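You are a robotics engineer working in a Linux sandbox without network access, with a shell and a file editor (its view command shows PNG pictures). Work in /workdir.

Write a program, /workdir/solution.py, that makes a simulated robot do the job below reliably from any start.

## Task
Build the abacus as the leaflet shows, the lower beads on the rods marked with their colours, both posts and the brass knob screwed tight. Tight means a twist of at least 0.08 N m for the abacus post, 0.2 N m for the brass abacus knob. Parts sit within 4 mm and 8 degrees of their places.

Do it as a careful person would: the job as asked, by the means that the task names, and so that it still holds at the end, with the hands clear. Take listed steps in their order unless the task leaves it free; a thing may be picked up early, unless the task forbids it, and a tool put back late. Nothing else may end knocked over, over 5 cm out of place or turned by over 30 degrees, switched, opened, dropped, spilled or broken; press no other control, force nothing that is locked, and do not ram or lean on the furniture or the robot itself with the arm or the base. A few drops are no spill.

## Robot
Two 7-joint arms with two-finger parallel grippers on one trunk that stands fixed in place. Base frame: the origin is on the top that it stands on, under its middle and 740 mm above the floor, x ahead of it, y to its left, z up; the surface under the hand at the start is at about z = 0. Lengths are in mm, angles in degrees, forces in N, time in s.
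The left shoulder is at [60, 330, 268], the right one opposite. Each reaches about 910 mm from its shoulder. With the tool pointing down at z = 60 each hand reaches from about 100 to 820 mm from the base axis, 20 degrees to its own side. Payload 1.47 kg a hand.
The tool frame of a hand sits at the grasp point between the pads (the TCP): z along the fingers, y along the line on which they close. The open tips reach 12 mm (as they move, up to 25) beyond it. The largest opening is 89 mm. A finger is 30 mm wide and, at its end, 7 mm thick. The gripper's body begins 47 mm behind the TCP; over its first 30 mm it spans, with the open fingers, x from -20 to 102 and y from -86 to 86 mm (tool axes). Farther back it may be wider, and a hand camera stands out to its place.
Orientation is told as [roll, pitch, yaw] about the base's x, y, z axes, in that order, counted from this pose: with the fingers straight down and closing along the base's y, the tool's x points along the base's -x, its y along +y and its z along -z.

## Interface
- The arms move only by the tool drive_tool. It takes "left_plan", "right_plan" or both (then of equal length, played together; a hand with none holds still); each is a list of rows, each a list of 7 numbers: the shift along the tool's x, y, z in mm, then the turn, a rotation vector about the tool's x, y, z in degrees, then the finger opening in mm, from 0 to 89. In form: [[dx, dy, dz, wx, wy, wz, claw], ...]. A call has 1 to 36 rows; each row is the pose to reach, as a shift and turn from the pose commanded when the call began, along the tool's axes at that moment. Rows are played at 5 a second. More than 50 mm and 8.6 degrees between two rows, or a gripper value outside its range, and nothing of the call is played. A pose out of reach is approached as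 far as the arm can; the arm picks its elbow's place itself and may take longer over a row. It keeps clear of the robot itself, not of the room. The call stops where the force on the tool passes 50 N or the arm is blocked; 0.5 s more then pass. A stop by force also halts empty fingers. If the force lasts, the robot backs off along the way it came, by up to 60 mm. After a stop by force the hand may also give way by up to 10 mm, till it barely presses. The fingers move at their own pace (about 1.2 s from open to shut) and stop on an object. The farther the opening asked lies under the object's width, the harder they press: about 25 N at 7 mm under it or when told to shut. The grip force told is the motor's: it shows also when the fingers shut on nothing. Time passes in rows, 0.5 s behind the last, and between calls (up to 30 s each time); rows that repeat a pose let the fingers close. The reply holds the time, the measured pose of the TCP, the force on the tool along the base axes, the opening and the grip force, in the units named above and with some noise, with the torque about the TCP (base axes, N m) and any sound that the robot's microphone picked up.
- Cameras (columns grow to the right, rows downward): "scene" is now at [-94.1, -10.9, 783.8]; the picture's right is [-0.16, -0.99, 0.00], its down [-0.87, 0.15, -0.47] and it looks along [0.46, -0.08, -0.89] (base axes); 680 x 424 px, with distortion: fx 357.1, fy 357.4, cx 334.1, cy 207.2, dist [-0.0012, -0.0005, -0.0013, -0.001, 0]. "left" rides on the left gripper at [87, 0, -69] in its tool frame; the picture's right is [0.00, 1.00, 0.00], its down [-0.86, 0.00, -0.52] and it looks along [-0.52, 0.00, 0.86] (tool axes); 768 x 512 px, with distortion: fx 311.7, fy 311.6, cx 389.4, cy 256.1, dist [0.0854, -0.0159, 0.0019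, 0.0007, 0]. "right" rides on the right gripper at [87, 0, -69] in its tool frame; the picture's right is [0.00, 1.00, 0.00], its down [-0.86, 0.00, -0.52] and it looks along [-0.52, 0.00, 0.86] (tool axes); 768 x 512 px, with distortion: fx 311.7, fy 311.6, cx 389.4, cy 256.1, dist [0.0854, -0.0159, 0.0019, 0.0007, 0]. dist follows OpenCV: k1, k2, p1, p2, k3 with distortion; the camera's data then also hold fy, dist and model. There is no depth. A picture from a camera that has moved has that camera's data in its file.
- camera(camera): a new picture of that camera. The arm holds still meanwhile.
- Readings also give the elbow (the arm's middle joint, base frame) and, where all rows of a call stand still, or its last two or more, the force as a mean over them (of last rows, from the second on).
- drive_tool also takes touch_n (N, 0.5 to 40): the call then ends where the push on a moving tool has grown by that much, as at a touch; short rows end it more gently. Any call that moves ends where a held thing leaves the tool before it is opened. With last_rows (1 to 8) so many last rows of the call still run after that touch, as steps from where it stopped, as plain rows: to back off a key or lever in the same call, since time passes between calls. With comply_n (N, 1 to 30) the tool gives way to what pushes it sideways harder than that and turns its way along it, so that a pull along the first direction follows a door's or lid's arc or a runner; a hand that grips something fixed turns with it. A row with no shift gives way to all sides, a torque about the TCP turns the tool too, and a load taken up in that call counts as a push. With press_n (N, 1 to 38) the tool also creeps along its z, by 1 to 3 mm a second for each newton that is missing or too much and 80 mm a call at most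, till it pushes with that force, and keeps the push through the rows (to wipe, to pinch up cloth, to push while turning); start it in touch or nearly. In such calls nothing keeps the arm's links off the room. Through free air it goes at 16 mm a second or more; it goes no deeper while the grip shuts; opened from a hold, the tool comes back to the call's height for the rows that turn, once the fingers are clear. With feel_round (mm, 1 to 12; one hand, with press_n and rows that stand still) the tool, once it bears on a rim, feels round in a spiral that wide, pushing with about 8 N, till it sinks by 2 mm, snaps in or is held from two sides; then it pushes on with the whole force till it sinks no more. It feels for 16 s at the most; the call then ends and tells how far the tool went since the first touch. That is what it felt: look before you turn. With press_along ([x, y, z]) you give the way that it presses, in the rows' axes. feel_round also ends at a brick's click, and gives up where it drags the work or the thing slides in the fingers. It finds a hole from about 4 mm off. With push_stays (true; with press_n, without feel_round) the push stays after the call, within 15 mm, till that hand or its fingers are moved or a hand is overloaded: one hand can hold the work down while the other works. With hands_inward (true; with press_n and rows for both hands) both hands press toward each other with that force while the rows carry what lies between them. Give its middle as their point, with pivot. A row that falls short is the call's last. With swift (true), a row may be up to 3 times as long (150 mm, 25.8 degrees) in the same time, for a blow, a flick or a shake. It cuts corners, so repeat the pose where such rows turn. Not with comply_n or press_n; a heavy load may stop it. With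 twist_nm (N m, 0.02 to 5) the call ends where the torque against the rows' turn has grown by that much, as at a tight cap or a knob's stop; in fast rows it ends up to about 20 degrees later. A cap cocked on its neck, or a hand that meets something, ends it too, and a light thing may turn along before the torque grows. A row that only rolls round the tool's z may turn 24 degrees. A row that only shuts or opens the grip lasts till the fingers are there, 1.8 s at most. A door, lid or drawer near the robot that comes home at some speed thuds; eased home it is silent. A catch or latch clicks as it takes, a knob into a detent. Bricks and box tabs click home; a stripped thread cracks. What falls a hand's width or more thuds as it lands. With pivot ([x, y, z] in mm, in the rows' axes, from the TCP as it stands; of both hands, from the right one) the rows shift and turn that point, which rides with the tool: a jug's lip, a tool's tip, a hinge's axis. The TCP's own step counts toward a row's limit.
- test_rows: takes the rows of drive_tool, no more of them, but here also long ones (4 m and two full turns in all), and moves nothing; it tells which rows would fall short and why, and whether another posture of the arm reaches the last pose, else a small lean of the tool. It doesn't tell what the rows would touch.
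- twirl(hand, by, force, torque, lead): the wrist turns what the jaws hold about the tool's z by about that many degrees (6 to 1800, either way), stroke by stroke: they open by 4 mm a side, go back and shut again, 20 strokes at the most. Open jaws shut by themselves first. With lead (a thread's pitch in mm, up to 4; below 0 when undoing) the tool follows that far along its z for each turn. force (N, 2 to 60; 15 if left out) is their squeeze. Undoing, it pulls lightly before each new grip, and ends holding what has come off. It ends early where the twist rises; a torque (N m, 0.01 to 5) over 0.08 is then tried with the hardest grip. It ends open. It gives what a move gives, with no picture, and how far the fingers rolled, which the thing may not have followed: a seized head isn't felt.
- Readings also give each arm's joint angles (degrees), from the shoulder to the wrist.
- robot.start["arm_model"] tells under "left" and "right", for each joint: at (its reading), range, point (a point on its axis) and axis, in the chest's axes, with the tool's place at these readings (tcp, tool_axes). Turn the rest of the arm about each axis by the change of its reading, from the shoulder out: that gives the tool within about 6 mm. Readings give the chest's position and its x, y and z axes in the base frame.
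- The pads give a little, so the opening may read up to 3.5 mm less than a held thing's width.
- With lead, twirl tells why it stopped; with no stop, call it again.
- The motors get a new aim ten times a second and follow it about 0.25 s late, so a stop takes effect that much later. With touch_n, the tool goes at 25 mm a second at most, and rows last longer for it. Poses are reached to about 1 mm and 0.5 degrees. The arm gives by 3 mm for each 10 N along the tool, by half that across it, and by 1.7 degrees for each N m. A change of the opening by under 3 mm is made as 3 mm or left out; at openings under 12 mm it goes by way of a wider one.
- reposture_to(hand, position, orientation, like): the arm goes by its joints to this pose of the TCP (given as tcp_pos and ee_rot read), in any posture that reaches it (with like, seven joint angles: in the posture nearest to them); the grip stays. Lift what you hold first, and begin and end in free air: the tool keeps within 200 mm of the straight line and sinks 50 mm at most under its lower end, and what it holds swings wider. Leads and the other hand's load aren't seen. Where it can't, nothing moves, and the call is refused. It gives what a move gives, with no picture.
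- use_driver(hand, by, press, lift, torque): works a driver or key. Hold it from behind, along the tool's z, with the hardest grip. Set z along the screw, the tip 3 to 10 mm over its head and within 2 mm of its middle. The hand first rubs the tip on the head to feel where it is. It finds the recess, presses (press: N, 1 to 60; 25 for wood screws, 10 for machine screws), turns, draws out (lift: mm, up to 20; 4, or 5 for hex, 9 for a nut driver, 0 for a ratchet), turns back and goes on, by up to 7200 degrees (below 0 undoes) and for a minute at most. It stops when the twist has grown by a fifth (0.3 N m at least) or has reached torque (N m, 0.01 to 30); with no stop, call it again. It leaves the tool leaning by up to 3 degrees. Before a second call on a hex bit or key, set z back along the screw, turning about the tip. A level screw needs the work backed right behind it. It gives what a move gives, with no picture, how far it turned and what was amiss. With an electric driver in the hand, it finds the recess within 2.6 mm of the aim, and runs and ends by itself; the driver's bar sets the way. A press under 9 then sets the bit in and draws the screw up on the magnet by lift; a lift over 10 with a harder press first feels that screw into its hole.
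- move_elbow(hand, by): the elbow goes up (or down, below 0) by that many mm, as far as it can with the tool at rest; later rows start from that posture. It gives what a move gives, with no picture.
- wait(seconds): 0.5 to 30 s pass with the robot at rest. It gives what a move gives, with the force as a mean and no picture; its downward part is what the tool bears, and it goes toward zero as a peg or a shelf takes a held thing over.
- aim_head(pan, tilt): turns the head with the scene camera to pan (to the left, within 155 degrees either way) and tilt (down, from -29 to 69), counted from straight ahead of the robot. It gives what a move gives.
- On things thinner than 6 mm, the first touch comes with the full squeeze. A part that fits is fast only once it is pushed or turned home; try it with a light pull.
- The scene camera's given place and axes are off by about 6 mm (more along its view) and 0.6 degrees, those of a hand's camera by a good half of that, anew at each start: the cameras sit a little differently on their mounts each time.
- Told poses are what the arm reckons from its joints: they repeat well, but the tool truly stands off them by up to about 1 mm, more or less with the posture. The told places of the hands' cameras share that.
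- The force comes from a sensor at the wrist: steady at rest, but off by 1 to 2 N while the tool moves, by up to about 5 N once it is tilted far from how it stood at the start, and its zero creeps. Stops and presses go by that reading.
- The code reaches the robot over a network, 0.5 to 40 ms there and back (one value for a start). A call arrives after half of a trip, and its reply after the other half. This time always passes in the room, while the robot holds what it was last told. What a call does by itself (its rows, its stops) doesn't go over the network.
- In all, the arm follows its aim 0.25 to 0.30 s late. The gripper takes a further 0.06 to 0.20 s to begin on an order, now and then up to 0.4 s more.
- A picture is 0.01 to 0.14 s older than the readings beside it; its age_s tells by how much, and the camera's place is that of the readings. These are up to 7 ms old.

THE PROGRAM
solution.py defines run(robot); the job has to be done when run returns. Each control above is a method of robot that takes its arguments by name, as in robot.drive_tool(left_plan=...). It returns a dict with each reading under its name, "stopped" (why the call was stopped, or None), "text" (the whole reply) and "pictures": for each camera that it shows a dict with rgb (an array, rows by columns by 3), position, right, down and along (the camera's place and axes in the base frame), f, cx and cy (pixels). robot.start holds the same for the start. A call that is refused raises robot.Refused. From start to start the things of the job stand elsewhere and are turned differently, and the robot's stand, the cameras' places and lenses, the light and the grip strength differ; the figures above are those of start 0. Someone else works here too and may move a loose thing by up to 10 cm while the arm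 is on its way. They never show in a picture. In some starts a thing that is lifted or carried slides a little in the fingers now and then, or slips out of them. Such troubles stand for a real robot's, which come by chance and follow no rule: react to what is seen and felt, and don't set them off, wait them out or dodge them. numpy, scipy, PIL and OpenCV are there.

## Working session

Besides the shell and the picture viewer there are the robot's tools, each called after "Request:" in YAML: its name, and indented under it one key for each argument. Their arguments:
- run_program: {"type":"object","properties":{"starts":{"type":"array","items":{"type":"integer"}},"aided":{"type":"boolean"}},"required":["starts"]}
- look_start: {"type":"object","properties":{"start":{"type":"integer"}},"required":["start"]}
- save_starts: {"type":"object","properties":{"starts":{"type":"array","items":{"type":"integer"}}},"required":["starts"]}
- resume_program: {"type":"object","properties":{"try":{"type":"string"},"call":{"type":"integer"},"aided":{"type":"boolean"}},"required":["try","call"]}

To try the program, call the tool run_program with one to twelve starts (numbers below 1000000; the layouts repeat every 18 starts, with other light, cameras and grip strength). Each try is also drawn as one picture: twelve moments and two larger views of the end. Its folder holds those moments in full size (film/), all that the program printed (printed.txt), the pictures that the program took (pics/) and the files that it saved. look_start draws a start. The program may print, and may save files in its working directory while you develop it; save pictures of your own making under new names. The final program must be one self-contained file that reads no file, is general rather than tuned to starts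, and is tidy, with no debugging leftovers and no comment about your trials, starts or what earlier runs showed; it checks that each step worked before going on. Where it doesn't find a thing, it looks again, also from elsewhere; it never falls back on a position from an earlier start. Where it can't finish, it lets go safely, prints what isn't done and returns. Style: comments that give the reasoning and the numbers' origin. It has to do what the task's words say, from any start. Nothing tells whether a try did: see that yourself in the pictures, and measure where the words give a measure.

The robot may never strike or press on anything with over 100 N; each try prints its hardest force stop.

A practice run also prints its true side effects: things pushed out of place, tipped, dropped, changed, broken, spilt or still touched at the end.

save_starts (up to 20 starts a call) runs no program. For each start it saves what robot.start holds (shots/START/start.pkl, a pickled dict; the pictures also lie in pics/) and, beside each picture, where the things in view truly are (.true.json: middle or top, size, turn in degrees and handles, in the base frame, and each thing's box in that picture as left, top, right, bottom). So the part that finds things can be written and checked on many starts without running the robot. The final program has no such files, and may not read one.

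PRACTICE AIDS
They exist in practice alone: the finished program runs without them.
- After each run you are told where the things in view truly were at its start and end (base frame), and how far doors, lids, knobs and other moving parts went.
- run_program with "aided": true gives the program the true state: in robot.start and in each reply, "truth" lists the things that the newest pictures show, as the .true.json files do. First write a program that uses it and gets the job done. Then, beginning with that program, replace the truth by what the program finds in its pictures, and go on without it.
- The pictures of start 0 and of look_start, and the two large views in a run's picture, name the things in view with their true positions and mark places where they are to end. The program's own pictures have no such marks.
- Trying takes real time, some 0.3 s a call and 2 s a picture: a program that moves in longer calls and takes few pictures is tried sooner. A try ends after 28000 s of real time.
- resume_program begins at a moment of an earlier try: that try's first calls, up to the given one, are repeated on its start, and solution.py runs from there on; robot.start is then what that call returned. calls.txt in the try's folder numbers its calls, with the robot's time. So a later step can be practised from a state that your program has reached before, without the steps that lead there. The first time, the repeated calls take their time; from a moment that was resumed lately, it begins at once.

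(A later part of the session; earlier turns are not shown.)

Request:
run_program:
  starts: [7,8,12,16,22,23,27,19,21,24,28,29]
  aided: true

```text
start 7: the program ran to its end; ended at 1144 s after 681 calls; force stops 0; side effects: none; picture: runs/020_start7/film.png
truly, at the start (base frame, mm): toy abacus base middle [407.0, -99.0, 103.0], turned -89.0 degrees; green abacus bead middle [231.0, 121.0, 10.0], turned -27.0 degrees; green abacus bead middle [550.0, 220.0, 10.0], turned 109.0 degrees; green abacus bead middle [78.0, -142.0, 10.0], turned -130.0 degrees; green abacus bead middle [75.0, 118.0, 10.0], turned 19.0 degrees; yellow abacus bead middle [312.0, -267.0, 10.0], turned 87.0 degrees; yellow abacus bead middle [387.0, 71.0, 10.0], turned -24.0 degrees; yellow abacus bead middle [227.0, -9.0, 10.0], turned 100.0 degrees; yellow abacus bead middle [367.0, 160.0, 10.0], turned 45.0 degrees; blue abacus bead middle [555.0, 18.0, 10.0], turned -76.0 degrees; blue abacus bead middle [638.0, -309.0, 10.0], turned 47.0 degrees; blue abacus bead middle [224.0, 336.0, 10.0], turned -107.0 degrees; blue abacus bead middle [286.0, -140.0, 10.0], turned -162.0 degrees; red abacus bead middle [543.0, -100.0, 10.0], turned 66.0 degrees; red abacus bead middle [166.0, 213.0, 10.0], turned -161.0 degrees; red abacus bead middle [250.0, 195.0, 10.0], turned 118.0 degrees
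truly, at the end (base frame, mm): toy abacus base middle [407.0, -100.0, 103.0], turned -89.0 degrees; green abacus bead middle [406.0, -56.0, 42.0], turned -168.0 degrees; green abacus bead middle [406.0, -55.0, 62.0], turned 79.0 degrees; green abacus bead middle [406.0, -56.0, 102.0], turned 178.0 degrees; green abacus bead middle [406.0, -55.0, 82.0], turned -28.0 degrees; yellow abacus bead middle [407.0, -100.0, 102.0], turned -162.0 degrees; yellow abacus bead middle [407.0, -100.0, 62.0], turned -6.0 degrees; yellow abacus bead middle [407.0, -100.0, 82.0], turned 57.0 degrees; yellow abacus bead middle [407.0, -99.0, 42.0], turned 9.0 degrees; blue abacus bead middle [408.0, -143.0, 82.0], turned -132.0 degrees; blue abacus bead middle [408.0, -144.0, 62.0], turned 44.0 degrees; blue abacus bead middle [408.0, -143.0, 102.0], turned -108.0 degrees; blue abacus bead middle [408.0, -144.0, 42.0], turned 146.0 degrees; red abacus bead middle [407.0, -100.0, 152.0], turned 8.0 degrees; red abacus bead middle [408.0, -144.0, 152.0], turned -142.0 degrees; red abacus bead middle [406.0, -56.0, 152.0], turned 127.0 degrees
1140 The abacus is built.

start 8: the program ran to its end; ended at 1465 s after 984 calls; force stops 0; side effects: none; picture: runs/020_start8/film.png
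truly, at the start (base frame, mm): toy abacus base middle [436.0, -206.0, 103.0], turned -94.0 degrees; green abacus bead middle [547.0, -232.0, 10.0], turned 116.0 degrees; green abacus bead middle [295.0, -306.0, 10.0], turned 138.0 degrees; green abacus bead middle [204.0, -461.0, 10.0], turned 103.0 degrees; green abacus bead middle [357.0, -53.0, 10.0], turned 96.0 degrees; yellow abacus bead middle [523.0, -586.0, 10.0], turned -21.0 degrees; yellow abacus bead middle [254.0, -374.0, 10.0], turned 34.0 degrees; yellow abacus bead middle [178.0, -392.0, 10.0], turned 135.0 degrees; yellow abacus bead middle [118.0, 58.0, 10.0], turned -67.0 degrees; blue abacus bead middle [273.0, -50.0, 10.0], turned -98.0 degrees; blue abacus bead middle [233.0, -255.0, 10.0], turned 175.0 degrees; blue abacus bead middle [319.0, 16.0, 10.0], turned 171.0 degrees; blue abacus bead middle [246.0, -110.0, 10.0], turned -6.0 degrees; red abacus bead middle [338.0, -175.0, 10.0], turned 30.0 degrees; red abacus bead middle [528.0, -47.0, 10.0], turned -5.0 degrees; red abacus bead middle [537.0, -158.0, 10.0], turned 153.0 degrees
truly, at the end (base frame, mm): toy abacus base middle [436.0, -206.0, 103.0], turned -94.0 degrees; green abacus bead middle [438.0, -162.0, 102.0], turned 150.0 degrees; green abacus bead middle [438.0, -161.0, 62.0], turned 120.0 degrees; green abacus bead middle [438.0, -161.0, 82.0], turned 156.0 degrees; green abacus bead middle [439.0, -162.0, 42.0], turned -9.0 degrees; yellow abacus bead middle [436.0, -205.0, 42.0], turned -52.0 degrees; yellow abacus bead middle [436.0, -205.0, 82.0], turned -67.0 degrees; yellow abacus bead middle [436.0, -206.0, 102.0], turned -64.0 degrees; yellow abacus bead middle [436.0, -205.0, 62.0], turned -31.0 degrees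; blue abacus bead middle [433.0, -250.0, 62.0], turned -139.0 degrees; blue abacus bead middle [433.0, -249.0, 102.0], turned 107.0 degrees; blue abacus bead middle [433.0, -249.0, 42.0], turned 106.0 degrees; blue abacus bead middle [433.0, -250.0, 82.0], turned -135.0 degrees; red abacus bead middle [434.0, -249.0, 152.0], turned 54.0 degrees; red abacus bead middle [439.0, -162.0, 152.0], turned -56.0 degrees; red abacus bead middle [436.0, -206.0, 152.0], turned -180.0 degrees
951 Trying again: the beam part does not go on
1150 Trying again: the rail part does not go on
1212 Trying again: the rail part does not go on
1461 The abacus is built.

start 12: the program ran to its end; ended at 1227 s after 765 calls; force stops 0; side effects: none; picture: runs/020_start12/film.png
truly, at the start (base frame, mm): toy abacus base middle [410.0, -80.0, 103.0], turned -90.0 degrees; green abacus bead middle [535.0, -140.0, 10.0], turned 175.0 degrees; green abacus bead middle [354.0, 202.0, 10.0], turned -17.0 degrees; green abacus bead middle [407.0, -404.0, 10.0], turned 106.0 degrees; green abacus bead middle [177.0, 263.0, 10.0], turned -91.0 degrees; yellow abacus bead middle [295.0, -155.0, 10.0], turned 4.0 degrees; yellow abacus bead middle [205.0, -427.0, 10.0], turned 81.0 degrees; yellow abacus bead middle [218.0, -173.0, 10.0], turned -172.0 degrees; yellow abacus bead middle [545.0, 166.0, 10.0], turned 82.0 degrees; blue abacus bead middle [429.0, 114.0, 10.0], turned 19.0 degrees; blue abacus bead middle [316.0, -310.0, 10.0], turned 63.0 degrees; blue abacus bead middle [170.0, 164.0, 10.0], turned 172.0 degrees; blue abacus bead middle [327.0, 49.0, 10.0], turned 21.0 degrees; red abacus bead middle [447.0, -237.0, 10.0], turned 169.0 degrees; red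 abacus bead middle [341.0, 292.0, 10.0], turned 41.0 degrees; red abacus bead middle [265.0, 309.0, 10.0], turned 98.0 degrees
truly, at the end (base frame, mm): toy abacus base middle [410.0, -81.0, 103.0], turned -90.0 degrees; green abacus bead middle [411.0, -36.0, 82.0], turned -109.0 degrees; green abacus bead middle [410.0, -37.0, 42.0], turned -49.0 degrees; green abacus bead middle [410.0, -36.0, 62.0], turned 165.0 degrees; green abacus bead middle [410.0, -37.0, 102.0], turned -87.0 degrees; yellow abacus bead middle [409.0, -80.0, 42.0], turned -31.0 degrees; yellow abacus bead middle [410.0, -81.0, 102.0], turned 144.0 degrees; yellow abacus bead middle [410.0, -81.0, 62.0], turned 173.0 degrees; yellow abacus bead middle [410.0, -81.0, 82.0], turned 15.0 degrees; blue abacus bead middle [410.0, -125.0, 82.0], turned 5.0 degrees; blue abacus bead middle [410.0, -125.0, 62.0], turned -176.0 degrees; blue abacus bead middle [410.0, -124.0, 102.0], turned 77.0 degrees; blue abacus bead middle [410.0, -125.0, 42.0], turned 18.0 degrees; red abacus bead middle [410.0, -36.0, 152.0], turned -176.0 degrees; red abacus bead middle [410.0, -124.0, 152.0], turned -18.0 degrees; red abacus bead middle [411.0, -81.0, 152.0], turned 39.0 degrees
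565 Trying again: stopped in row 6 (left hand): the held thing left the tool; the commanded pose is now the measured one
1223 The abacus is built.

start 16: the program ran to its end; ended at 1259 s after 768 calls; force stops 0; side effects: none; picture: runs/020_start16/film.png
truly, at the start (base frame, mm): toy abacus base middle [416.0, -31.0, 103.0], turned 92.0 degrees; green abacus bead middle [317.0, 8.0, 10.0], turned -175.0 degrees; green abacus bead middle [528.0, 301.0, 10.0], turned 111.0 degrees; green abacus bead middle [312.0, 61.0, 10.0], turned 179.0 degrees; green abacus bead middle [226.0, 318.0, 10.0], turned -150.0 degrees; yellow abacus bead middle [566.0, -318.0, 10.0], turned -88.0 degrees; yellow abacus bead middle [309.0, -58.0, 10.0], turned 157.0 degrees; yellow abacus bead middle [542.0, -155.0, 10.0], turned 23.0 degrees; yellow abacus bead middle [371.0, 213.0, 10.0], turned -55.0 degrees; blue abacus bead middle [237.0, 193.0, 10.0], turned -34.0 degrees; blue abacus bead middle [527.0, 51.0, 10.0], turned -169.0 degrees; blue abacus bead middle [453.0, 169.0, 10.0], turned 28.0 degrees; blue abacus bead middle [257.0, 5.0, 10.0], turned -11.0 degrees; red abacus bead middle [239.0, -282.0, 10.0], turned 65.0 degrees; red abacus bead middle [155.0, 52.0, 10.0], turned -149.0 degrees; red abacus bead middle [353.0, 404.0, 10.0], turned 26.0 degrees
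truly, at the end (base frame, mm): toy abacus base middle [415.0, -30.0, 103.0], turned 92.0 degrees; green abacus bead middle [416.0, -74.0, 82.0], turned -108.0 degrees; green abacus bead middle [416.0, -75.0, 62.0], turned 12.0 degrees; green abacus bead middle [416.0, -74.0, 42.0], turned -168.0 degrees; green abacus bead middle [417.0, -74.0, 102.0], turned 76.0 degrees; yellow abacus bead middle [415.0, -31.0, 102.0], turned -146.0 degrees; yellow abacus bead middle [416.0, -31.0, 62.0], turned -169.0 degrees; yellow abacus bead middle [415.0, -31.0, 82.0], turned 109.0 degrees; yellow abacus bead middle [416.0, -31.0, 42.0], turned -32.0 degrees; blue abacus bead middle [414.0, 13.0, 82.0], turned -31.0 degrees; blue abacus bead middle [414.0, 14.0, 62.0], turned -154.0 degrees; blue abacus bead middle [414.0, 14.0, 42.0], turned -5.0 degrees; blue abacus bead middle [414.0, 13.0, 102.0], turned -106.0 degrees; red abacus bead middle [414.0, 13.0, 152.0], turned 84.0 degrees; red abacus bead middle [417.0, -74.0, 152.0], turned -175.0 degrees; red abacus bead middle [416.0, -31.0, 152.0], turned 47.0 degrees
1255 The abacus is built.

start 22: the program ran to its end; ended at 1218 s after 753 calls; force stops 0; side effects: none; picture: runs/020_start22/film.png
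truly, at the start (base frame, mm): toy abacus base middle [328.0, -121.0, 103.0], turned -164.0 degrees; green abacus bead middle [353.0, 81.0, 10.0], turned -5.0 degrees; green abacus bead middle [436.0, 63.0, 10.0], turned -40.0 degrees; green abacus bead middle [155.0, -323.0, 10.0], turned 129.0 degrees; green abacus bead middle [56.0, 78.0, 10.0], turned 5.0 degrees; yellow abacus bead middle [157.0, -218.0, 10.0], turned 73.0 degrees; yellow abacus bead middle [507.0, -160.0, 10.0], turned 86.0 degrees; yellow abacus bead middle [628.0, -344.0, 10.0], turned -18.0 degrees; yellow abacus bead middle [191.0, 191.0, 10.0], turned -169.0 degrees; blue abacus bead middle [409.0, -4.0, 10.0], turned -2.0 degrees; blue abacus bead middle [185.0, 50.0, 10.0], turned 28.0 degrees; blue abacus bead middle [495.0, -53.0, 10.0], turned -36.0 degrees; red abacus bead middle [242.0, -249.0, 10.0], turned 4.0 degrees; red abacus bead middle [526.0, 33.0, 10.0], turned 78.0 degrees; red abacus bead middle [373.0, 326.0, 10.0], turned 68.0 degrees; white abacus beam middle [473.0, 208.0, 6.0], turned 16.0 degrees
truly, at the end (base frame, mm): toy abacus base middle [328.0, -121.0, 103.0], turned -164.0 degrees; green abacus bead middle [371.0, -108.0, 102.0], turned -146.0 degrees; green abacus bead middle [371.0, -108.0, 82.0], turned -30.0 degrees; yellow abacus bead middle [329.0, -121.0, 102.0], turned 70.0 degrees; yellow abacus bead middle [329.0, -121.0, 42.0], turned 50.0 degrees; yellow abacus bead middle [329.0, -122.0, 62.0], turned 79.0 degrees; yellow abacus bead middle [328.0, -122.0, 82.0], turned -117.0 degrees; blue abacus bead middle [286.0, -134.0, 82.0], turned 32.0 degrees; blue abacus bead middle [286.0, -135.0, 102.0], turned 116.0 degrees; blue abacus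 bead middle [286.0, -134.0, 62.0], turned -17.0 degrees; blue abacus bead middle [286.0, -135.0, 42.0], turned -26.0 degrees; red abacus bead middle [371.0, -109.0, 152.0], turned 84.0 degrees; red abacus bead middle [328.0, -121.0, 152.0], turned 34.0 degrees; red abacus bead middle [286.0, -134.0, 152.0], turned 98.0 degrees; white abacus beam middle [328.0, -121.0, 136.0], turned 17.0 degrees; black abacus rail middle [328.0, -121.0, 187.0], turned 17.0 degrees
1213 The abacus is built.

start 23: the program ran to its end; ended at 815 s after 489 calls; force stops 0; side effects: sb yellow2 on the floor; picture: runs/020_start23/film.png
truly, at the start (base frame, mm): toy abacus base middle [297.0, -86.0, 103.0], turned -91.0 degrees; green abacus bead middle [180.0, -2.0, 10.0], turned 47.0 degrees; green abacus bead middle [118.0, -121.0, 10.0], turned 133.0 degrees; green abacus bead middle [203.0, -337.0, 10.0], turned -102.0 degrees; green abacus bead middle [435.0, -13.0, 10.0], turned 56.0 degrees; yellow abacus bead middle [163.0, -200.0, 10.0], turned 12.0 degrees; yellow abacus bead middle [386.0, -418.0, 10.0], turned 78.0 degrees; yellow abacus bead middle [347.0, 140.0, 10.0], turned -41.0 degrees; blue abacus bead middle [357.0, 78.0, 10.0], turned -78.0 degrees; blue abacus bead middle [135.0, -267.0, 10.0], turned 145.0 degrees; blue abacus bead middle [156.0, 195.0, 10.0], turned 118.0 degrees; blue abacus bead middle [87.0, 45.0, 10.0], turned -179.0 degrees; red abacus bead middle [477.0, -383.0, 10.0], turned 89.0 degrees; red abacus bead middle [257.0, 102.0, 10.0], turned 85.0 degrees; red abacus bead middle [251.0, 157.0, 10.0], turned -10.0 degrees; white abacus beam middle [426.0, -182.0, 6.0], turned 86.0 degrees
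truly, at the end (base frame, mm): toy abacus base middle [296.0, -86.0, 103.0], turned -91.0 degrees; green abacus bead middle [297.0, -42.0, 62.0], turned 3.0 degrees; green abacus bead middle [297.0, -42.0, 82.0], turned -178.0 degrees; green abacus bead middle [297.0, -42.0, 102.0], turned -178.0 degrees; green abacus bead middle [297.0, -42.0, 42.0], turned 31.0 degrees; yellow abacus bead middle [296.0, -87.0, 82.0], turned -66.0 degrees; yellow abacus bead middle [296.0, -86.0, 62.0], turned 58.0 degrees; yellow abacus bead middle [296.0, -87.0, 42.0], turned -54.0 degrees; blue abacus bead middle [357.0, 78.0, 10.0], turned -78.0 degrees; blue abacus bead middle [135.0, -267.0, 10.0], turned 145.0 degrees; blue abacus bead middle [156.0, 195.0, 10.0], turned 118.0 degrees; blue abacus bead middle [87.0, 45.0, 10.0], turned -179.0 degrees; red abacus bead middle [477.0, -383.0, 10.0], turned 89.0 degrees; red abacus bead middle [257.0, 102.0, 10.0], turned 85.0 degrees; red abacus bead middle [251.0, 157.0, 10.0], turned -10.0 degrees; white abacus beam middle [426.0, -182.0, 6.0], turned 86.0 degrees
537 Trying again: the fingers missed the yellow part
690 Trying again: stopped (right hand): the held thing left the tool; the commanded pose is now the measured one
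811 Stopped: a yellow part within reach is not to be found. Not mounted: yellow, blue, blue, blue, blue, beam, red

start 27: the program ran to its end; ended at 1244 s after 733 calls; force stops 0; side effects: none; picture: runs/020_start27/film.png
truly, at the start (base frame, mm): toy abacus base middle [456.0, 389.0, 103.0], turned 180.0 degrees; green abacus bead middle [544.0, 211.0, 10.0], turned -62.0 degrees; green abacus bead middle [230.0, 217.0, 10.0], turned -163.0 degrees; green abacus bead middle [327.0, 174.0, 10.0], turned 90.0 degrees; green abacus bead middle [308.0, 513.0, 10.0], turned 116.0 degrees; yellow abacus bead middle [393.0, -231.0, 10.0], turned 169.0 degrees; yellow abacus bead middle [96.0, -57.0, 10.0], turned 31.0 degrees; yellow abacus bead middle [289.0, 70.0, 10.0], turned -68.0 degrees; yellow abacus bead middle [215.0, 294.0, 10.0], turned -127.0 degrees; blue abacus bead middle [525.0, 53.0, 10.0], turned -1.0 degrees; blue abacus bead middle [474.0, 248.0, 10.0], turned 86.0 degrees; blue abacus bead middle [396.0, 201.0, 10.0], turned -9.0 degrees; red abacus bead middle [148.0, 48.0, 10.0], turned -23.0 degrees; red abacus bead middle [418.0, 588.0, 10.0], turned 157.0 degrees; red abacus bead middle [225.0, 557.0, 10.0], turned 144.0 degrees; white abacus beam middle [522.0, 613.0, 6.0], turned 115.0 degrees
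truly, at the end (base frame, mm): toy abacus base middle [456.0, 389.0, 103.0], turned 180.0 degrees; green abacus bead middle [500.0, 388.0, 82.0], turned -35.0 degrees; green abacus bead middle [500.0, 388.0, 102.0], turned -88.0 degrees; green abacus bead middle [500.0, 389.0, 42.0], turned 23.0 degrees; green abacus bead middle [500.0, 389.0, 62.0], turned 126.0 degrees; yellow abacus bead middle [456.0, 389.0, 62.0], turned -108.0 degrees; yellow abacus bead middle [456.0, 389.0, 102.0], turned 49.0 degrees; yellow abacus bead middle [457.0, 389.0, 42.0], turned 36.0 degrees; yellow abacus bead middle [456.0, 389.0, 82.0], turned -1.0 degrees; blue abacus bead middle [413.0, 389.0, 102.0], turned 85.0 degrees; blue abacus bead middle [412.0, 390.0, 82.0], turned 79.0 degrees; blue abacus bead middle [412.0, 389.0, 62.0], turned 43.0 degrees; blue abacus bead middle [412.0, 389.0, 42.0], turned -37.0 degrees; red abacus bead middle [412.0, 389.0, 152.0], turned -36.0 degrees; red abacus bead middle [499.0, 389.0, 152.0], turned 88.0 degrees; red abacus bead middle [456.0, 389.0, 152.0], turned 4.0 degrees
1240 The abacus is built.

start 19: the program ran to its end; ended at 1148 s after 686 calls; force stops 0; side effects: none; picture: runs/020_start19/film.png
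truly, at the start (base frame, mm): toy abacus base middle [470.0, -23.0, 103.0], turned -126.0 degrees; green abacus bead middle [414.0, 376.0, 10.0], turned 80.0 degrees; green abacus bead middle [197.0, 304.0, 10.0], turned -71.0 degrees; green abacus bead middle [506.0, -197.0, 10.0], turned 125.0 degrees; green abacus bead middle [299.0, -19.0, 10.0], turned -76.0 degrees; yellow abacus bead middle [264.0, -252.0, 10.0], turned 58.0 degrees; yellow abacus bead middle [189.0, -321.0, 10.0], turned -83.0 degrees; yellow abacus bead middle [170.0, 0.0, 10.0], turned -175.0 degrees; yellow abacus bead middle [273.0, 375.0, 10.0], turned 38.0 degrees; blue abacus bead middle [206.0, 142.0, 10.0], turned -86.0 degrees; blue abacus bead middle [412.0, -226.0, 10.0], turned 98.0 degrees; blue abacus bead middle [480.0, 184.0, 10.0], turned -131.0 degrees; blue abacus bead middle [326.0, 154.0, 10.0], turned -69.0 degrees; red abacus bead middle [287.0, -369.0, 10.0], turned 18.0 degrees; red abacus bead middle [389.0, 314.0, 10.0], turned 79.0 degrees; red abacus bead middle [240.0, 241.0, 10.0], turned 63.0 degrees
truly, at the end (base frame, mm): toy abacus base middle [469.0, -23.0, 103.0], turned -126.0 degrees; green abacus bead middle [495.0, 12.0, 82.0], turned 80.0 degrees; green abacus bead middle [495.0, 12.0, 102.0], turned 12.0 degrees; green abacus bead middle [495.0, 12.0, 42.0], turned 105.0 degrees; green abacus bead middle [495.0, 12.0, 62.0], turned -28.0 degrees; yellow abacus bead middle [470.0, -24.0, 62.0], turned 172.0 degrees; yellow abacus bead middle [469.0, -24.0, 102.0], turned -12.0 degrees; yellow abacus bead middle [470.0, -23.0, 42.0], turned -148.0 degrees; yellow abacus bead middle [469.0, -24.0, 82.0], turned 99.0 degrees; blue abacus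 bead middle [443.0, -58.0, 82.0], turned -62.0 degrees; blue abacus bead middle [443.0, -58.0, 42.0], turned 107.0 degrees; blue abacus bead middle [443.0, -59.0, 62.0], turned -90.0 degrees; blue abacus bead middle [443.0, -58.0, 102.0], turned 9.0 degrees; red abacus bead middle [443.0, -58.0, 152.0], turned -156.0 degrees; red abacus bead middle [495.0, 13.0, 152.0], turned 101.0 degrees; red abacus bead middle [469.0, -23.0, 152.0], turned 90.0 degrees
1145 The abacus is built.

start 21: the program ran to its end; ended at 620 s after 351 calls; force stops 0; side effects: none; picture: runs/020_start21/film.png
truly, at the start (base frame, mm): toy abacus base middle [398.0, -176.0, 103.0], turned 6.0 degrees; green abacus bead middle [396.0, 116.0, 10.0], turned -138.0 degrees; green abacus bead middle [159.0, -151.0, 10.0], turned 68.0 degrees; green abacus bead middle [346.0, -42.0, 10.0], turned -144.0 degrees; yellow abacus bead middle [371.0, -323.0, 10.0], turned -36.0 degrees; yellow abacus bead middle [292.0, -304.0, 10.0], turned 25.0 degrees; yellow abacus bead middle [234.0, -240.0, 10.0], turned 155.0 degrees; yellow abacus bead middle [194.0, -5.0, 10.0], turned 64.0 degrees; blue abacus bead middle [484.0, -23.0, 10.0], turned 124.0 degrees; blue abacus bead middle [223.0, -319.0, 10.0], turned 127.0 degrees; blue abacus bead middle [232.0, -169.0, 10.0], turned 60.0 degrees; blue abacus bead middle [353.0, 17.0, 10.0], turned 175.0 degrees; red abacus bead middle [334.0, -423.0, 10.0], turned -160.0 degrees; red abacus bead middle [121.0, 44.0, 10.0], turned -162.0 degrees; red abacus bead middle [320.0, 220.0, 10.0], turned -168.0 degrees; white abacus beam middle [493.0, 142.0, 6.0], turned 83.0 degrees
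truly, at the end (base frame, mm): toy abacus base middle [398.0, -176.0, 103.0], turned 6.0 degrees; green abacus bead middle [396.0, 116.0, 10.0], turned -138.0 degrees; green abacus bead middle [159.0, -151.0, 10.0], turned 68.0 degrees; green abacus bead middle [117.0, -533.0, 10.0], turned 75.0 degrees; green abacus bead middle [346.0, -42.0, 10.0], turned -144.0 degrees; yellow abacus bead middle [367.0, -324.0, 10.0], turned -46.0 degrees; yellow abacus bead middle [292.0, -304.0, 10.0], turned 25.0 degrees; yellow abacus bead middle [234.0, -240.0, 10.0], turned 155.0 degrees; yellow abacus bead middle [194.0, -5.0, 10.0], turned 64.0 degrees; blue abacus bead middle [484.0, -23.0, 10.0], turned 124.0 degrees; blue abacus bead middle [223.0, -319.0, 10.0], turned 127.0 degrees; blue abacus bead middle [232.0, -169.0, 10.0], turned 60.0 degrees; blue abacus bead middle [353.0, 17.0, 10.0], turned 175.0 degrees; red abacus bead middle [334.0, -423.0, 10.0], turned -160.0 degrees; red abacus bead middle [121.0, 44.0, 10.0], turned -162.0 degrees; red abacus bead middle [320.0, 220.0, 10.0], turned -168.0 degrees
83 Trying again: stopped (right hand): the held thing left the tool; the commanded pose is now the measured one
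616 Stopped: a post part within reach is not to be found. Not mounted: post, green, green, green, green, yellow, y

start 24: the program ran to its end; ended at 1202 s after 731 calls; force stops 0; side effects: none; picture: runs/020_start24/film.png
truly, at the start (base frame, mm): toy abacus base middle [344.0, -197.0, 103.0], turned -88.0 degrees; green abacus bead middle [218.0, 40.0, 10.0], turned 148.0 degrees; green abacus bead middle [469.0, -95.0, 10.0], turned -148.0 degrees; green abacus bead middle [482.0, -351.0, 10.0], turned -16.0 degrees; green abacus bead middle [94.0, -2.0, 10.0], turned -37.0 degrees; yellow abacus bead middle [207.0, -341.0, 10.0], turned -118.0 degrees; yellow abacus bead middle [571.0, -523.0, 10.0], turned 50.0 degrees; yellow abacus bead middle [184.0, -100.0, 10.0], turned 120.0 degrees; yellow abacus bead middle [169.0, 115.0, 10.0], turned 62.0 degrees; blue abacus bead middle [236.0, -175.0, 10.0], turned -163.0 degrees; blue abacus bead middle [112.0, -188.0, 10.0], turned 129.0 degrees; blue abacus bead middle [286.0, -22.0, 10.0], turned 23.0 degrees; blue abacus bead middle [372.0, -5.0, 10.0], turned 85.0 degrees; red abacus bead middle [205.0, -577.0, 10.0], turned 61.0 degrees; red abacus bead middle [294.0, 253.0, 10.0], turned -36.0 degrees; red abacus bead middle [305.0, 190.0, 10.0], turned 175.0 degrees
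truly, at the end (base frame, mm): toy abacus base middle [344.0, -196.0, 103.0], turned -88.0 degrees; green abacus bead middle [342.0, -152.0, 62.0], turned -57.0 degrees; green abacus bead middle [342.0, -153.0, 42.0], turned -120.0 degrees; green abacus bead middle [342.0, -152.0, 82.0], turned -11.0 degrees; green abacus bead middle [342.0, -152.0, 102.0], turned -2.0 degrees; yellow abacus bead middle [344.0, -196.0, 102.0], turned 167.0 degrees; yellow abacus bead middle [343.0, -196.0, 62.0], turned 95.0 degrees; yellow abacus bead middle [344.0, -197.0, 42.0], turned 127.0 degrees; yellow abacus bead middle [344.0, -196.0, 82.0], turned -14.0 degrees; blue abacus bead middle [345.0, -241.0, 82.0], turned 132.0 degrees; blue abacus bead middle [346.0, -241.0, 102.0], turned 169.0 degrees; blue abacus bead middle [346.0, -241.0, 62.0], turned -8.0 degrees; blue abacus bead middle [346.0, -240.0, 42.0], turned 52.0 degrees; red abacus bead middle [345.0, -241.0, 152.0], turned 57.0 degrees; red abacus bead middle [343.0, -196.0, 152.0], turned -34.0 degrees; red abacus bead middle [343.0, -152.0, 152.0], turned -159.0 degrees
465 Trying again: the fingers missed the green part
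1197 The abacus is built.

start 28: the program ran to its end; ended at 1200 s after 741 calls; force stops 0; side effects: none; picture: runs/020_start28/film.png
truly, at the start (base frame, mm): toy abacus base middle [417.0, 26.0, 103.0], turned -85.0 degrees; green abacus bead middle [232.0, 293.0, 10.0], turned -24.0 degrees; green abacus bead middle [122.0, 125.0, 10.0], turned 169.0 degrees; green abacus bead middle [305.0, -366.0, 10.0], turned -146.0 degrees; green abacus bead middle [304.0, 252.0, 10.0], turned -34.0 degrees; yellow abacus bead middle [520.0, -91.0, 10.0], turned 60.0 degrees; yellow abacus bead middle [186.0, 141.0, 10.0], turned -23.0 degrees; yellow abacus bead middle [62.0, -207.0, 10.0], turned -19.0 degrees; yellow abacus bead middle [257.0, 411.0, 10.0], turned -60.0 degrees; blue abacus bead middle [420.0, 296.0, 10.0], turned -160.0 degrees; blue abacus bead middle [300.0, -288.0, 10.0], turned -156.0 degrees; blue abacus bead middle [443.0, 406.0, 10.0], turned 97.0 degrees; blue abacus bead middle [142.0, 228.0, 10.0], turned 179.0 degrees; red abacus bead middle [210.0, -83.0, 10.0], turned 105.0 degrees; red abacus bead middle [311.0, 1.0, 10.0], turned 8.0 degrees; red abacus bead middle [516.0, 138.0, 10.0], turned -129.0 degrees
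truly, at the end (base frame, mm): toy abacus base middle [417.0, 26.0, 103.0], turned -85.0 degrees; green abacus bead middle [412.0, 70.0, 102.0], turned -133.0 degrees; green abacus bead middle [413.0, 70.0, 62.0], turned 93.0 degrees; green abacus bead middle [412.0, 70.0, 82.0], turned -86.0 degrees; green abacus bead middle [413.0, 70.0, 42.0], turned -62.0 degrees; yellow abacus bead middle [417.0, 26.0, 62.0], turned 50.0 degrees; yellow abacus bead middle [417.0, 26.0, 42.0], turned -95.0 degrees; yellow abacus bead middle [417.0, 26.0, 102.0], turned -69.0 degrees; yellow abacus bead middle [417.0, 26.0, 82.0], turned 175.0 degrees; blue abacus bead middle [421.0, -18.0, 82.0], turned 130.0 degrees; blue abacus bead middle [421.0, -17.0, 42.0], turned 147.0 degrees; blue abacus bead middle [421.0, -17.0, 62.0], turned 1.0 degrees; blue abacus bead middle [421.0, -18.0, 102.0], turned 96.0 degrees; red abacus bead middle [421.0, -17.0, 152.0], turned 132.0 degrees; red abacus bead middle [413.0, 70.0, 152.0], turned -6.0 degrees; red abacus bead middle [417.0, 27.0, 152.0], turned -167.0 degrees
1196 The abacus is built.

start 29: the program ran to its end; ended at 1152 s after 680 calls; force stops 0; side effects: none; picture: runs/020_start29/film.png
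truly, at the start (base frame, mm): toy abacus base middle [410.0, -80.0, 103.0], turned -90.0 degrees; green abacus bead middle [545.0, 43.0, 10.0], turned -4.0 degrees; green abacus bead middle [535.0, 239.0, 10.0], turned -81.0 degrees; green abacus bead middle [321.0, -409.0, 10.0], turned 152.0 degrees; green abacus bead middle [327.0, -114.0, 10.0], turned 21.0 degrees; yellow abacus bead middle [507.0, -257.0, 10.0], turned -27.0 degrees; yellow abacus bead middle [473.0, -504.0, 10.0], turned 49.0 degrees; yellow abacus bead middle [183.0, -334.0, 10.0], turned -101.0 degrees; yellow abacus bead middle [174.0, 111.0, 10.0], turned 115.0 degrees; blue abacus bead middle [315.0, 70.0, 10.0], turned 128.0 degrees; blue abacus bead middle [227.0, -95.0, 10.0], turned -156.0 degrees; blue abacus bead middle [319.0, 264.0, 10.0], turned -106.0 degrees; blue abacus bead middle [469.0, 324.0, 10.0], turned -66.0 degrees; red abacus bead middle [242.0, 40.0, 10.0], turned -68.0 degrees; red abacus bead middle [371.0, 144.0, 10.0], turned 17.0 degrees; red abacus bead middle [547.0, 149.0, 10.0], turned 133.0 degrees
truly, at the end (base frame, mm): toy abacus base middle [409.0, -80.0, 103.0], turned -90.0 degrees; green abacus bead middle [409.0, -37.0, 82.0], turned 76.0 degrees; green abacus bead middle [409.0, -36.0, 62.0], turned 142.0 degrees; green abacus bead middle [409.0, -36.0, 42.0], turned -168.0 degrees; green abacus bead middle [409.0, -37.0, 102.0], turned 102.0 degrees; yellow abacus bead middle [410.0, -80.0, 62.0], turned -66.0 degrees; yellow abacus bead middle [410.0, -80.0, 82.0], turned 42.0 degrees; yellow abacus bead middle [410.0, -81.0, 102.0], turned 23.0 degrees; yellow abacus bead middle [409.0, -81.0, 42.0], turned 97.0 degrees; blue abacus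 bead middle [409.0, -124.0, 62.0], turned 24.0 degrees; blue abacus bead middle [409.0, -124.0, 42.0], turned -77.0 degrees; blue abacus bead middle [409.0, -124.0, 102.0], turned 162.0 degrees; blue abacus bead middle [409.0, -125.0, 82.0], turned -177.0 degrees; red abacus bead middle [409.0, -80.0, 152.0], turned -143.0 degrees; red abacus bead middle [409.0, -36.0, 152.0], turned 2.0 degrees; red abacus bead middle [409.0, -125.0, 152.0], turned -153.0 degrees
1149 The abacus is built.
```

```bash
cd /workdir; python3 tmp/sum.py 020; for k in 21 23 12; do f=runs/020_start$k/log.txt; for n in $(grep -n "PRINT Trying" $f | cut -d: -f1); do echo "== $f done=$(head -n $n $f | grep -c DONE)"; sed -n "$((n-7)),$((n))p" $f | cut -c1-200 ; done; done
```

```text
020_start7 done 20 t= 1144.0: [+0.14 r1276]; [+0.14 r1275]; 720 held -1.6,-1.2,-0.2; [+0.29 r2028]; 1139  The abacus is built.
020_start8 done 20 t= 1465.3: [+0.14 r1275]; [+0.14 r1275]; 951  ! the beam part does not go on; 1149  ! the rail part does not go on; 1212  ! the rail part does not go on; [+0.27 r2007]; 1461  The abacus is built.
020_start12 done 20 t= 1226.7: [+0.14 r1276]; 224 held 0.2,8.6,-0.2; 226 held 0.1,8.7,-0.2; [+0.14 r1276]; 548 OFFLIKE; 564  stopped in row 6 (left hand): the held thing left the tool; the commanded pose is now the measured ; 564  ! stopped in row 6 (left hand): the held thing left the tool; the com; [+0.27 r2014]; 1222  The abacus is built.
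020_start16 done 20 t= 1259.2: [+0.14 r1274]; [+0.14 r1274]; [+0.29 r2011]; 1255  The abacus is built.
020_start19 done 20 t= 1147.7: [+0.14 r1276]; [+0.14 r1275]; 558 held 1.0,-1.9,1.0; 878 held 0.2,-2.0,-0.2; [+0.29 r2021]; 1144  The abacus is built.
020_start21 done 1 t=  620.4: 83 OFFLIKE; 83  ! stopped (right hand): the held thing left the tool; the commanded p; [+0.14 r1276]; 583 OFFLIKE; 588 OFFLIKE; 594 OFFLIKE; 604 OFFLIKE; 609 OFFLIKE; 614 OFFLIKE; 615  Stopped: a post part within reach is not to be found. Not mounted: po
020_start22 done 20 t= 1217.7: [+0.14 r1276]; [+0.14 r1276]; [+0.27 r2011]; 1212  The abacus is built.
020_start23 done 9 t=  815.4: [+0.14 r1276]; [+0.14 r1275]; 476 held 0.0,-5.0,-0.1; 536  ! the fingers missed the yellow part; 689 OFFLIKE; 689  ! stopped (right hand): the held thing left the tool; the commanded p; 810 OFFLIKE; 811  Stopped: a yellow part within reach is not to be found. Not mounted: 
020_start24 done 20 t= 1201.8: [+0.14 r1274]; 231 held -0.9,2.0,-0.0; [+0.14 r1274]; 465  ! the fingers missed the green part; 741 held 0.2,-4.5,-0.0; 759 OFFLIKE; 972 held -0.4,2.8,-0.1; [+0.27 r2010]; 1197  The abacus is built.
020_start27 done 20 t= 1244.1: [+0.14 r1280]; 244 held -1.5,3.0,-0.7; 247 held -1.6,3.1,-0.7; [+0.14 r1275]; [+0.27 r2017]; 1240  The abacus is built.
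020_start28 done 20 t= 1199.7: [+0.14 r1275]; [+0.14 r1275]; 371 held 0.3,-1.7,0.0; 569 held 0.8,-1.6,0.6; [+0.27 r2017]; 1196  The abacus is built.
020_start29 done 20 t= 1152.4: [+0.14 r1275]; [+0.14 r1275]; [+0.29 r2023]; 1149  The abacus is built.
== runs/020_start21/log.txt done=0
   73.5   drive_  r [469.5, -410.2, 227.9] [-0.1, -0.1, 44.9] g24.1 F[-0.2, 0.0, 0.0] q[8, -10, -18, 128, -4, 62, 127]    
   73.5     fit sight sup 0.74 step [0.1 0.1 0.  0.  0.  0. ] 
   73.5   test_rows every row is in reach
   76.7   drive_* r [470.2, -409.5, 167.8] [-0.1, -0.1, 45.0] g24.1 F[-0.3, 0.0, 0.2] q[8, -6, -19, 134, -2, 52, 126]    
   78.1   drive_  r [470.1, -409.5, 167.7] [-0.1, -0.1, 45.0] g9.4 F[-0.3, -0.2, 0.3] q[8, -6, -19, 134, -2, 52, 126]    
   80.2   drive_  r [470.6, -409.2, 408.6] [-0.1, -0.1, 45.0] g9.4 F[-0.1, -0.2, -0.2] q[11, -10, -19, 98, -3, 92, 127]    
   83.2   repost  r [372.2, -229.0, 404.6] [-1.3, -0.1, -172.9] g0.0 F[-0.4, 0.7, -0.3] q[24, -27, -5, 113, -1, 93, 12] {'heard': 'thud'} STOP stopped (right hand): the held thing left the tool; the c
   83.2 PRINT Trying again: stopped (right hand): the held thing left the tool; the commanded pose is now the measured one
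== runs/020_start23/log.txt done=7
  530.4   drive_  r [386.0, -418.8, 87.2] [0.0, 0.1, 60.1] g49.8 F[0.3, -0.2, 0.6] q[-17, -11, 2, 154, 0, 36, 104]    
  531.4   PIC 45 right pick
  531.4 observe: 2 shown of 14 (0.3s)
  531.4 best_grip: yellow [ 386.3 -419.4    0. ][0. 0. 0.] ev 6.5 right cost 1 len 240.0 [ 386.3 -419.4   26.5][ 0.  0. 60.] (0.1s)
  531.4   test_rows every row is in reach
  535.3   drive_* r [386.4, -418.7, 26.0] [0.1, -0.1, 59.8] g49.8 F[0.5, 0.3, 0.3] q[-17, 1, 2, 156, 0, 23, 105]    
  536.8   drive_  r [386.4, -418.7, 25.9] [0.1, -0.1, 59.8] g0.0 F[0.8, -0.1, 0.6] q[-17, 1, 2, 156, 0, 23, 105]    
  536.8 PRINT Trying again: the fingers missed the yellow part
== runs/020_start23/log.txt done=9
  681.0 observe: 1 shown of 11 (0.1s)
  681.0 best_grip: yellow [ 218.7 -599.4    0. ][0. 0. 0.] ev 3.8 right cost 1 len 240.0 [ 218.7 -599.4   26.5][ 0.  0. 30.] (0.1s)
  681.0   test_rows every row is in reach
  684.5   drive_* r [218.8, -599.6, 27.1] [-0.1, -0.1, 29.9] g49.8 F[0.8, -0.6, 0.7] q[-68, -3, 8, 161, 1, 22, 90]    
  686.4   drive_  r [219.3, -599.8, 27.1] [0.2, 0.2, 29.9] g35.7 F[0.6, -0.5, 0.5] q[-68, -3, 8, 161, 0, 22, 90]    
  688.5   drive_  r [219.4, -599.8, 266.2] [0.2, 0.2, 29.9] g35.7 F[0.4, -0.4, 0.3] q[-67, -32, 6, 140, 3, 72, 88]    
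  689.9   repost  r [271.6, -565.5, 267.1] [0.1, 0.4, 34.7] g0.0 F[0.2, -1.2, 0.3] q[-55, -32, 6, 139, 3, 72, 94] {'heard': 'thud'} STOP stopped (right hand): the held thing left the tool; the command
  689.9 PRINT Trying again: stopped (right hand): the held thing left the tool; the commanded pose is now the measured one
== runs/020_start12/log.txt done=7
  555.3 observe: 3 shown of 13 (0.1s)
  555.3 best_grip: yellow [ 217.9 -173.1    0. ][0. 0. 0.] ev 8.1 left cost 1 len 240.0 [ 217.9 -173.1   26.5][   0.    0. -150.] (0.1s)
  555.3   test_rows every row is in reach
  559.0   drive_* l [217.6, -172.8, 27.0] [0.0, 0.0, -150.1] g50.4 F[0.1, 0.2, 0.1] q[74, 28, -1, 115, 1, 37, 102]    
  561.1   drive_  l [217.7, -172.9, 27.0] [0.0, 0.0, -150.1] g35.7 F[0.0, 0.8, 2.5] q[74, 28, -1, 115, 1, 37, 102]    
  563.2   drive_  l [216.9, -173.5, 265.8] [0.0, 0.0, -150.1] g35.7 F[0.1, 0.9, 0.0] q[72, 10, 0, 99, 0, 72, 103]    
  564.9   drive_  l [323.0, -122.2, 265.7] [-0.1, 0.0, -108.0] g0.0 F[-0.2, 0.3, 0.1] q[66, 9, -7, 100, 1, 71, 131] {'heard': 'thud'} STOP stopped in row 6 (left hand): the held thing left the tool; t
  564.9 PRINT Trying again: stopped in row 6 (left hand): the held thing left the tool; the commanded pose is now the measured one
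```

View /workdir/runs/020_start21/film.png

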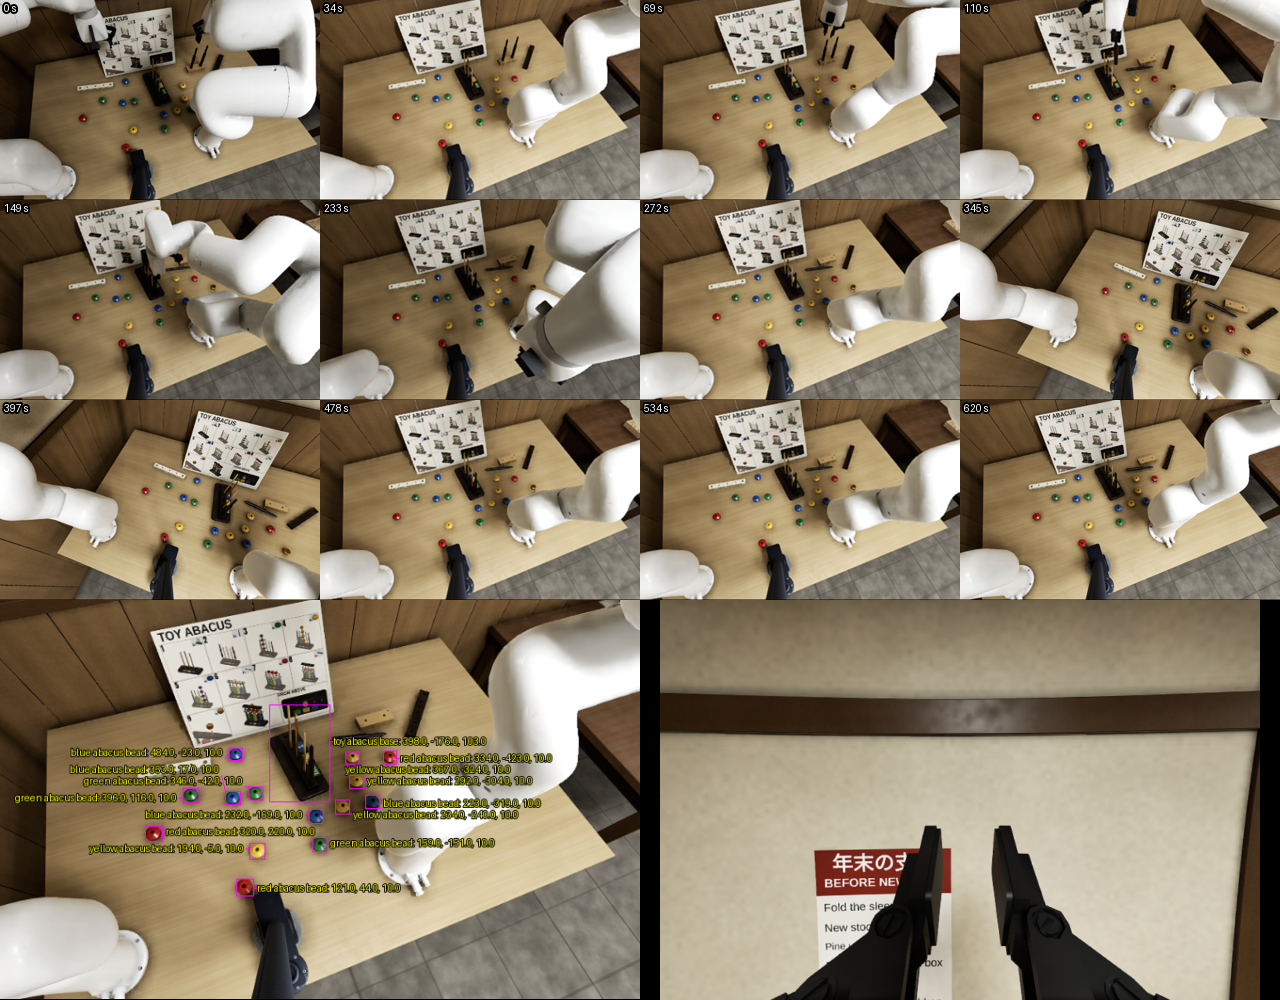

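```bash
cd /workdir; f=runs/020_start8/log.txt; awk '$1>895 && $1<1275' $f | grep "STOP\|measure:\|find_base\|insert:\|PRINT\|DONE" | cut -c1-105 | sed 's/g[0-9.]* F/F/' | awk '$1<985 || $1>1090'; grep -n "calibrate" $f | cut -c1-170 | head -30
```

```text
  899.2 find_base: True [ 436.6 -205.8    0. ][  0.    0.  -93.7] (0.0s)
  899.2 measure: True held [ 0.6  0.1 26.8][ 0.  0. -0.] (0.4s)
  906.8   drive_* r [437.3, -205.5, 232.3] [-0.2, 0.3, 86.7] F[-0.1, -0.4, -0.5] q[36, -15, -17, 13
  913.2   drive_* r [436.8, -205.8, 220.6] [0.3, 0.1, 86.1] F[0.0, 0.1, -0.2] q[36, -14, -16, 132, 
  919.1   drive_* r [437.1, -203.6, 233.3] [0.1, -0.4, 86.1] F[0.3, 0.0, 0.3] q[35, -14, -16, 131, 
  925.5   drive_* r [437.3, -205.5, 221.3] [0.0, 0.0, 86.2] F[-0.2, -0.1, 0.7] q[34, -14, -15, 132,
  931.4   drive_* r [435.7, -204.5, 233.2] [0.0, 0.0, 86.2] F[-0.2, -0.1, 0.3] q[34, -15, -14, 131,
  937.3   drive_* r [438.0, -205.6, 231.9] [0.1, 0.0, 86.7] F[-0.5, -0.3, -0.4] q[34, -14, -14, 131
  943.2   drive_* r [437.5, -204.4, 233.3] [0.0, 0.0, 86.7] F[-0.3, 0.0, 0.5] q[33, -14, -14, 130, 
  949.6   drive_* r [436.7, -205.5, 221.4] [0.0, 0.0, 85.9] F[0.6, -1.1, 0.6] q[32, -14, -13, 132, 
  951.1 PRINT Trying again: the beam part does not go on
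  954.5 find_base: True [ 436.4 -205.9    0. ][  0.    0.  -93.7] (0.0s)
  954.5 measure: True held [ 0.6  0.1 26.8][ 0.  0. -0.] (0.5s)
  962.6   drive_* r [437.0, -205.4, 221.1] [-0.2, 0.0, 86.5] F[-0.2, -0.3, 0.3] q[30, -14, -11, 132
  969.0   drive_* r [436.9, -205.6, 221.1] [0.3, -0.2, 86.0] F[-0.1, -0.3, 0.7] q[30, -13, -11, 132
  974.8   drive_* r [436.5, -203.7, 233.1] [0.0, 0.5, 86.5] F[0.0, 0.0, 0.5] q[29, -14, -10, 130, -
  983.5 insert: beam at [  0.5  -0.2 143.5][ -0.2  -0.4 179.7] (0.1s)
 1092.7 find_base: True [ 436.9 -205.3    0. ][  0.    0.  -93.7] (0.0s)
 1092.7 measure: True held [ 0.1  0.  27. ][-0.  -0.1 -0. ] (0.5s)
 1099.6   drive_* r [437.4, -205.0, 232.9] [0.1, -0.1, 86.6] F[-0.3, 0.1, 0.7] q[18, -14, 0, 131, 0
 1106.3   drive_* r [436.4, -205.7, 232.5] [0.3, 0.4, 86.1] F[0.2, 0.2, -0.7] q[18, -14, 0, 131, 0,
 1113.0   drive_* r [437.3, -204.4, 233.2] [-0.4, 0.0, 86.6] F[-0.4, 0.3, 0.4] q[18, -14, 1, 131, 0
 1120.6   drive_* r [436.8, -205.8, 221.0] [0.3, 0.4, 86.1] F[-0.4, 0.0, 0.7] q[17, -13, 1, 132, 0,
 1127.9   drive_* r [437.2, -205.9, 221.1] [0.1, 0.1, 86.4] F[-0.4, -0.3, 0.7] q[17, -13, 1, 132, 0
 1134.3   drive_* r [438.6, -204.4, 233.0] [0.1, 0.1, 86.4] F[-0.2, 0.2, 0.4] q[17, -14, 2, 130, 0,
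 1142.0   drive_* r [437.1, -205.8, 220.9] [-0.1, 0.2, 86.8] F[-0.9, -0.5, 1.1] q[16, -13, 2, 132, 
 1148.2   drive_* r [437.1, -204.8, 233.0] [-0.1, 0.1, 85.8] F[0.1, 0.4, 0.5] q[16, -14, 2, 131, 0,
 1149.8 PRINT Trying again: the rail part does not go on
 1153.7 find_base: True [ 436.8 -205.4    0. ][  0.    0.  -93.7] (0.0s)
 1153.7 measure: True held [ 0.1 -0.  27.1][ 0.  -0.1 -0. ] (0.5s)
 1161.8   drive_* r [436.9, -205.2, 232.6] [-0.2, 0.2, 86.3] F[-0.2, -0.1, 0.3] q[15, -14, 3, 131, 
 1169.2   drive_* r [437.1, -205.9, 221.1] [-0.2, 0.2, 86.4] F[-0.1, -0.4, 0.6] q[15, -13, 3, 132, 
 1175.8   drive_* r [436.6, -204.1, 233.3] [0.2, 0.1, 86.3] F[0.0, 0.0, 0.4] q[15, -14, 3, 131, 1, 
 1183.5   drive_* r [437.4, -206.0, 221.1] [0.2, 0.1, 86.3] F[-0.3, 0.1, 0.8] q[14, -13, 4, 132, 1,
 1191.0   drive_* r [436.4, -205.7, 221.0] [-0.3, 0.2, 86.3] F[-0.3, -0.2, 0.7] q[14, -14, 4, 132, 
 1197.5   drive_* r [438.0, -205.8, 232.1] [0.1, 0.1, 86.3] F[-0.6, -0.6, 0.4] q[14, -14, 4, 130, 1
 1204.0   drive_* r [437.1, -206.0, 232.5] [0.1, 0.1, 86.8] F[0.0, -0.3, 0.0] q[14, -14, 4, 131, 1,
 1210.5   drive_* r [437.0, -205.5, 232.8] [0.3, 0.2, 85.8] F[-0.3, -0.5, 0.4] q[14, -14, 4, 130, 1
 1212.0 PRINT Trying again: the rail part does not go on
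 1238.6 find_base: True [ 436.8 -205.3    0. ][  0.    0.  -93.7] (0.0s)
 1238.6 measure: True held [ 0.   0.2 26.8][ 0.  -0.1 -0. ] (0.5s)
 1249.0   drive_* r [437.5, -205.0, 206.4] [0.1, 0.1, 86.3] F[-0.2, -0.2, 0.5] q[12, -12, 6, 134, 1
 1249.0 insert: rail at [ -0.3   0.4 179.6][  0.1   0.  180. ] (0.0s)
 1252.3 find_base: True [ 436.6 -206.4    0. ][  0.    0.  -93.8] (0.0s)
 1252.3 mount: DONE rail [  0.   0. 180.] real 2533 (2.1s)
 1270.0 find_base: True [ 437.1 -206.1    0. ][  0.    0.  -93.5] (0.4s)
 1270.0 measure: True held [-0.2  0.3 26.2][ 0.   0.1 -0. ] (0.6s)
13:   19.4   PIC 3 left calibrate
15:   23.0   PIC 4 left calibrate
17:   26.6   PIC 5 left calibrate
19:   30.3   PIC 6 left calibrate
22:   30.3     fit calibrate sup 0.86 step [ 0.4  3.9  0.   0.   0.  -0.6] [ 1.5 -3.8 10.2 -0.   0.3  0. ]
23:   30.3     fit calibrate sup 0.87 step [ 0.  -0.   0.   0.   0.   0.1] [ 0.4  0.4  0.4  0.1 -0.1 -0. ]
24:   30.3     fit calibrate sup 0.87 step [-0. -0.  0.  0.  0.  0.] [-0.  0. -0.  0.  0. -0.]
25:   30.3     fit calibrate sup 0.92 step [ 0.1  0.2  0.   0.   0.  -0.1] 
26:   30.3     fit calibrate sup 0.94 step [ 0.1 -0.1  0.   0.   0.  -0.1] 
27:   30.3     fit calibrate sup 0.78 step [-0.1 -0.1  0.   0.   0.   0. ] 
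28:   30.3     fit calibrate sup 0.83 step [-0.4  0.   0.   0.   0.   0.1] 
35:   40.0   PIC 7 right calibrate
37:   43.6   PIC 8 right calibrate
39:   47.2   PIC 9 right calibrate
41:   50.8   PIC 10 right calibrate
44:   50.8     fit calibrate sup 0.81 step [ 0.5  1.   0.   0.   0.  -0.4] [ 1.8  0.4  3.9 -0.2 -0.  -0. ]
45:   50.8     fit calibrate sup 0.85 step [ 0.1 -0.   0.   0.   0.   0.1] [-1.6  1.6  0.5  0.3  0.2  0.1]
46:   50.8     fit calibrate sup 0.85 step [ 0. -0.  0.  0.  0.  0.] [-0.   0.1  0.   0.   0.  -0. ]
47:   50.8     fit calibrate sup 0.94 step [ 0. -0.  0.  0.  0. -0.] 
48:   50.8     fit calibrate sup 0.77 step [-0.1  0.1  0.   0.   0.   0.2] 
49:   50.8     fit calibrate sup 0.79 step [ 0.2 -0.2  0.   0.   0.  -0. ] 
50:   50.8     fit calibrate sup 0.91 step [-0.1  0.1  0.   0.   0.  -0. ] 
```

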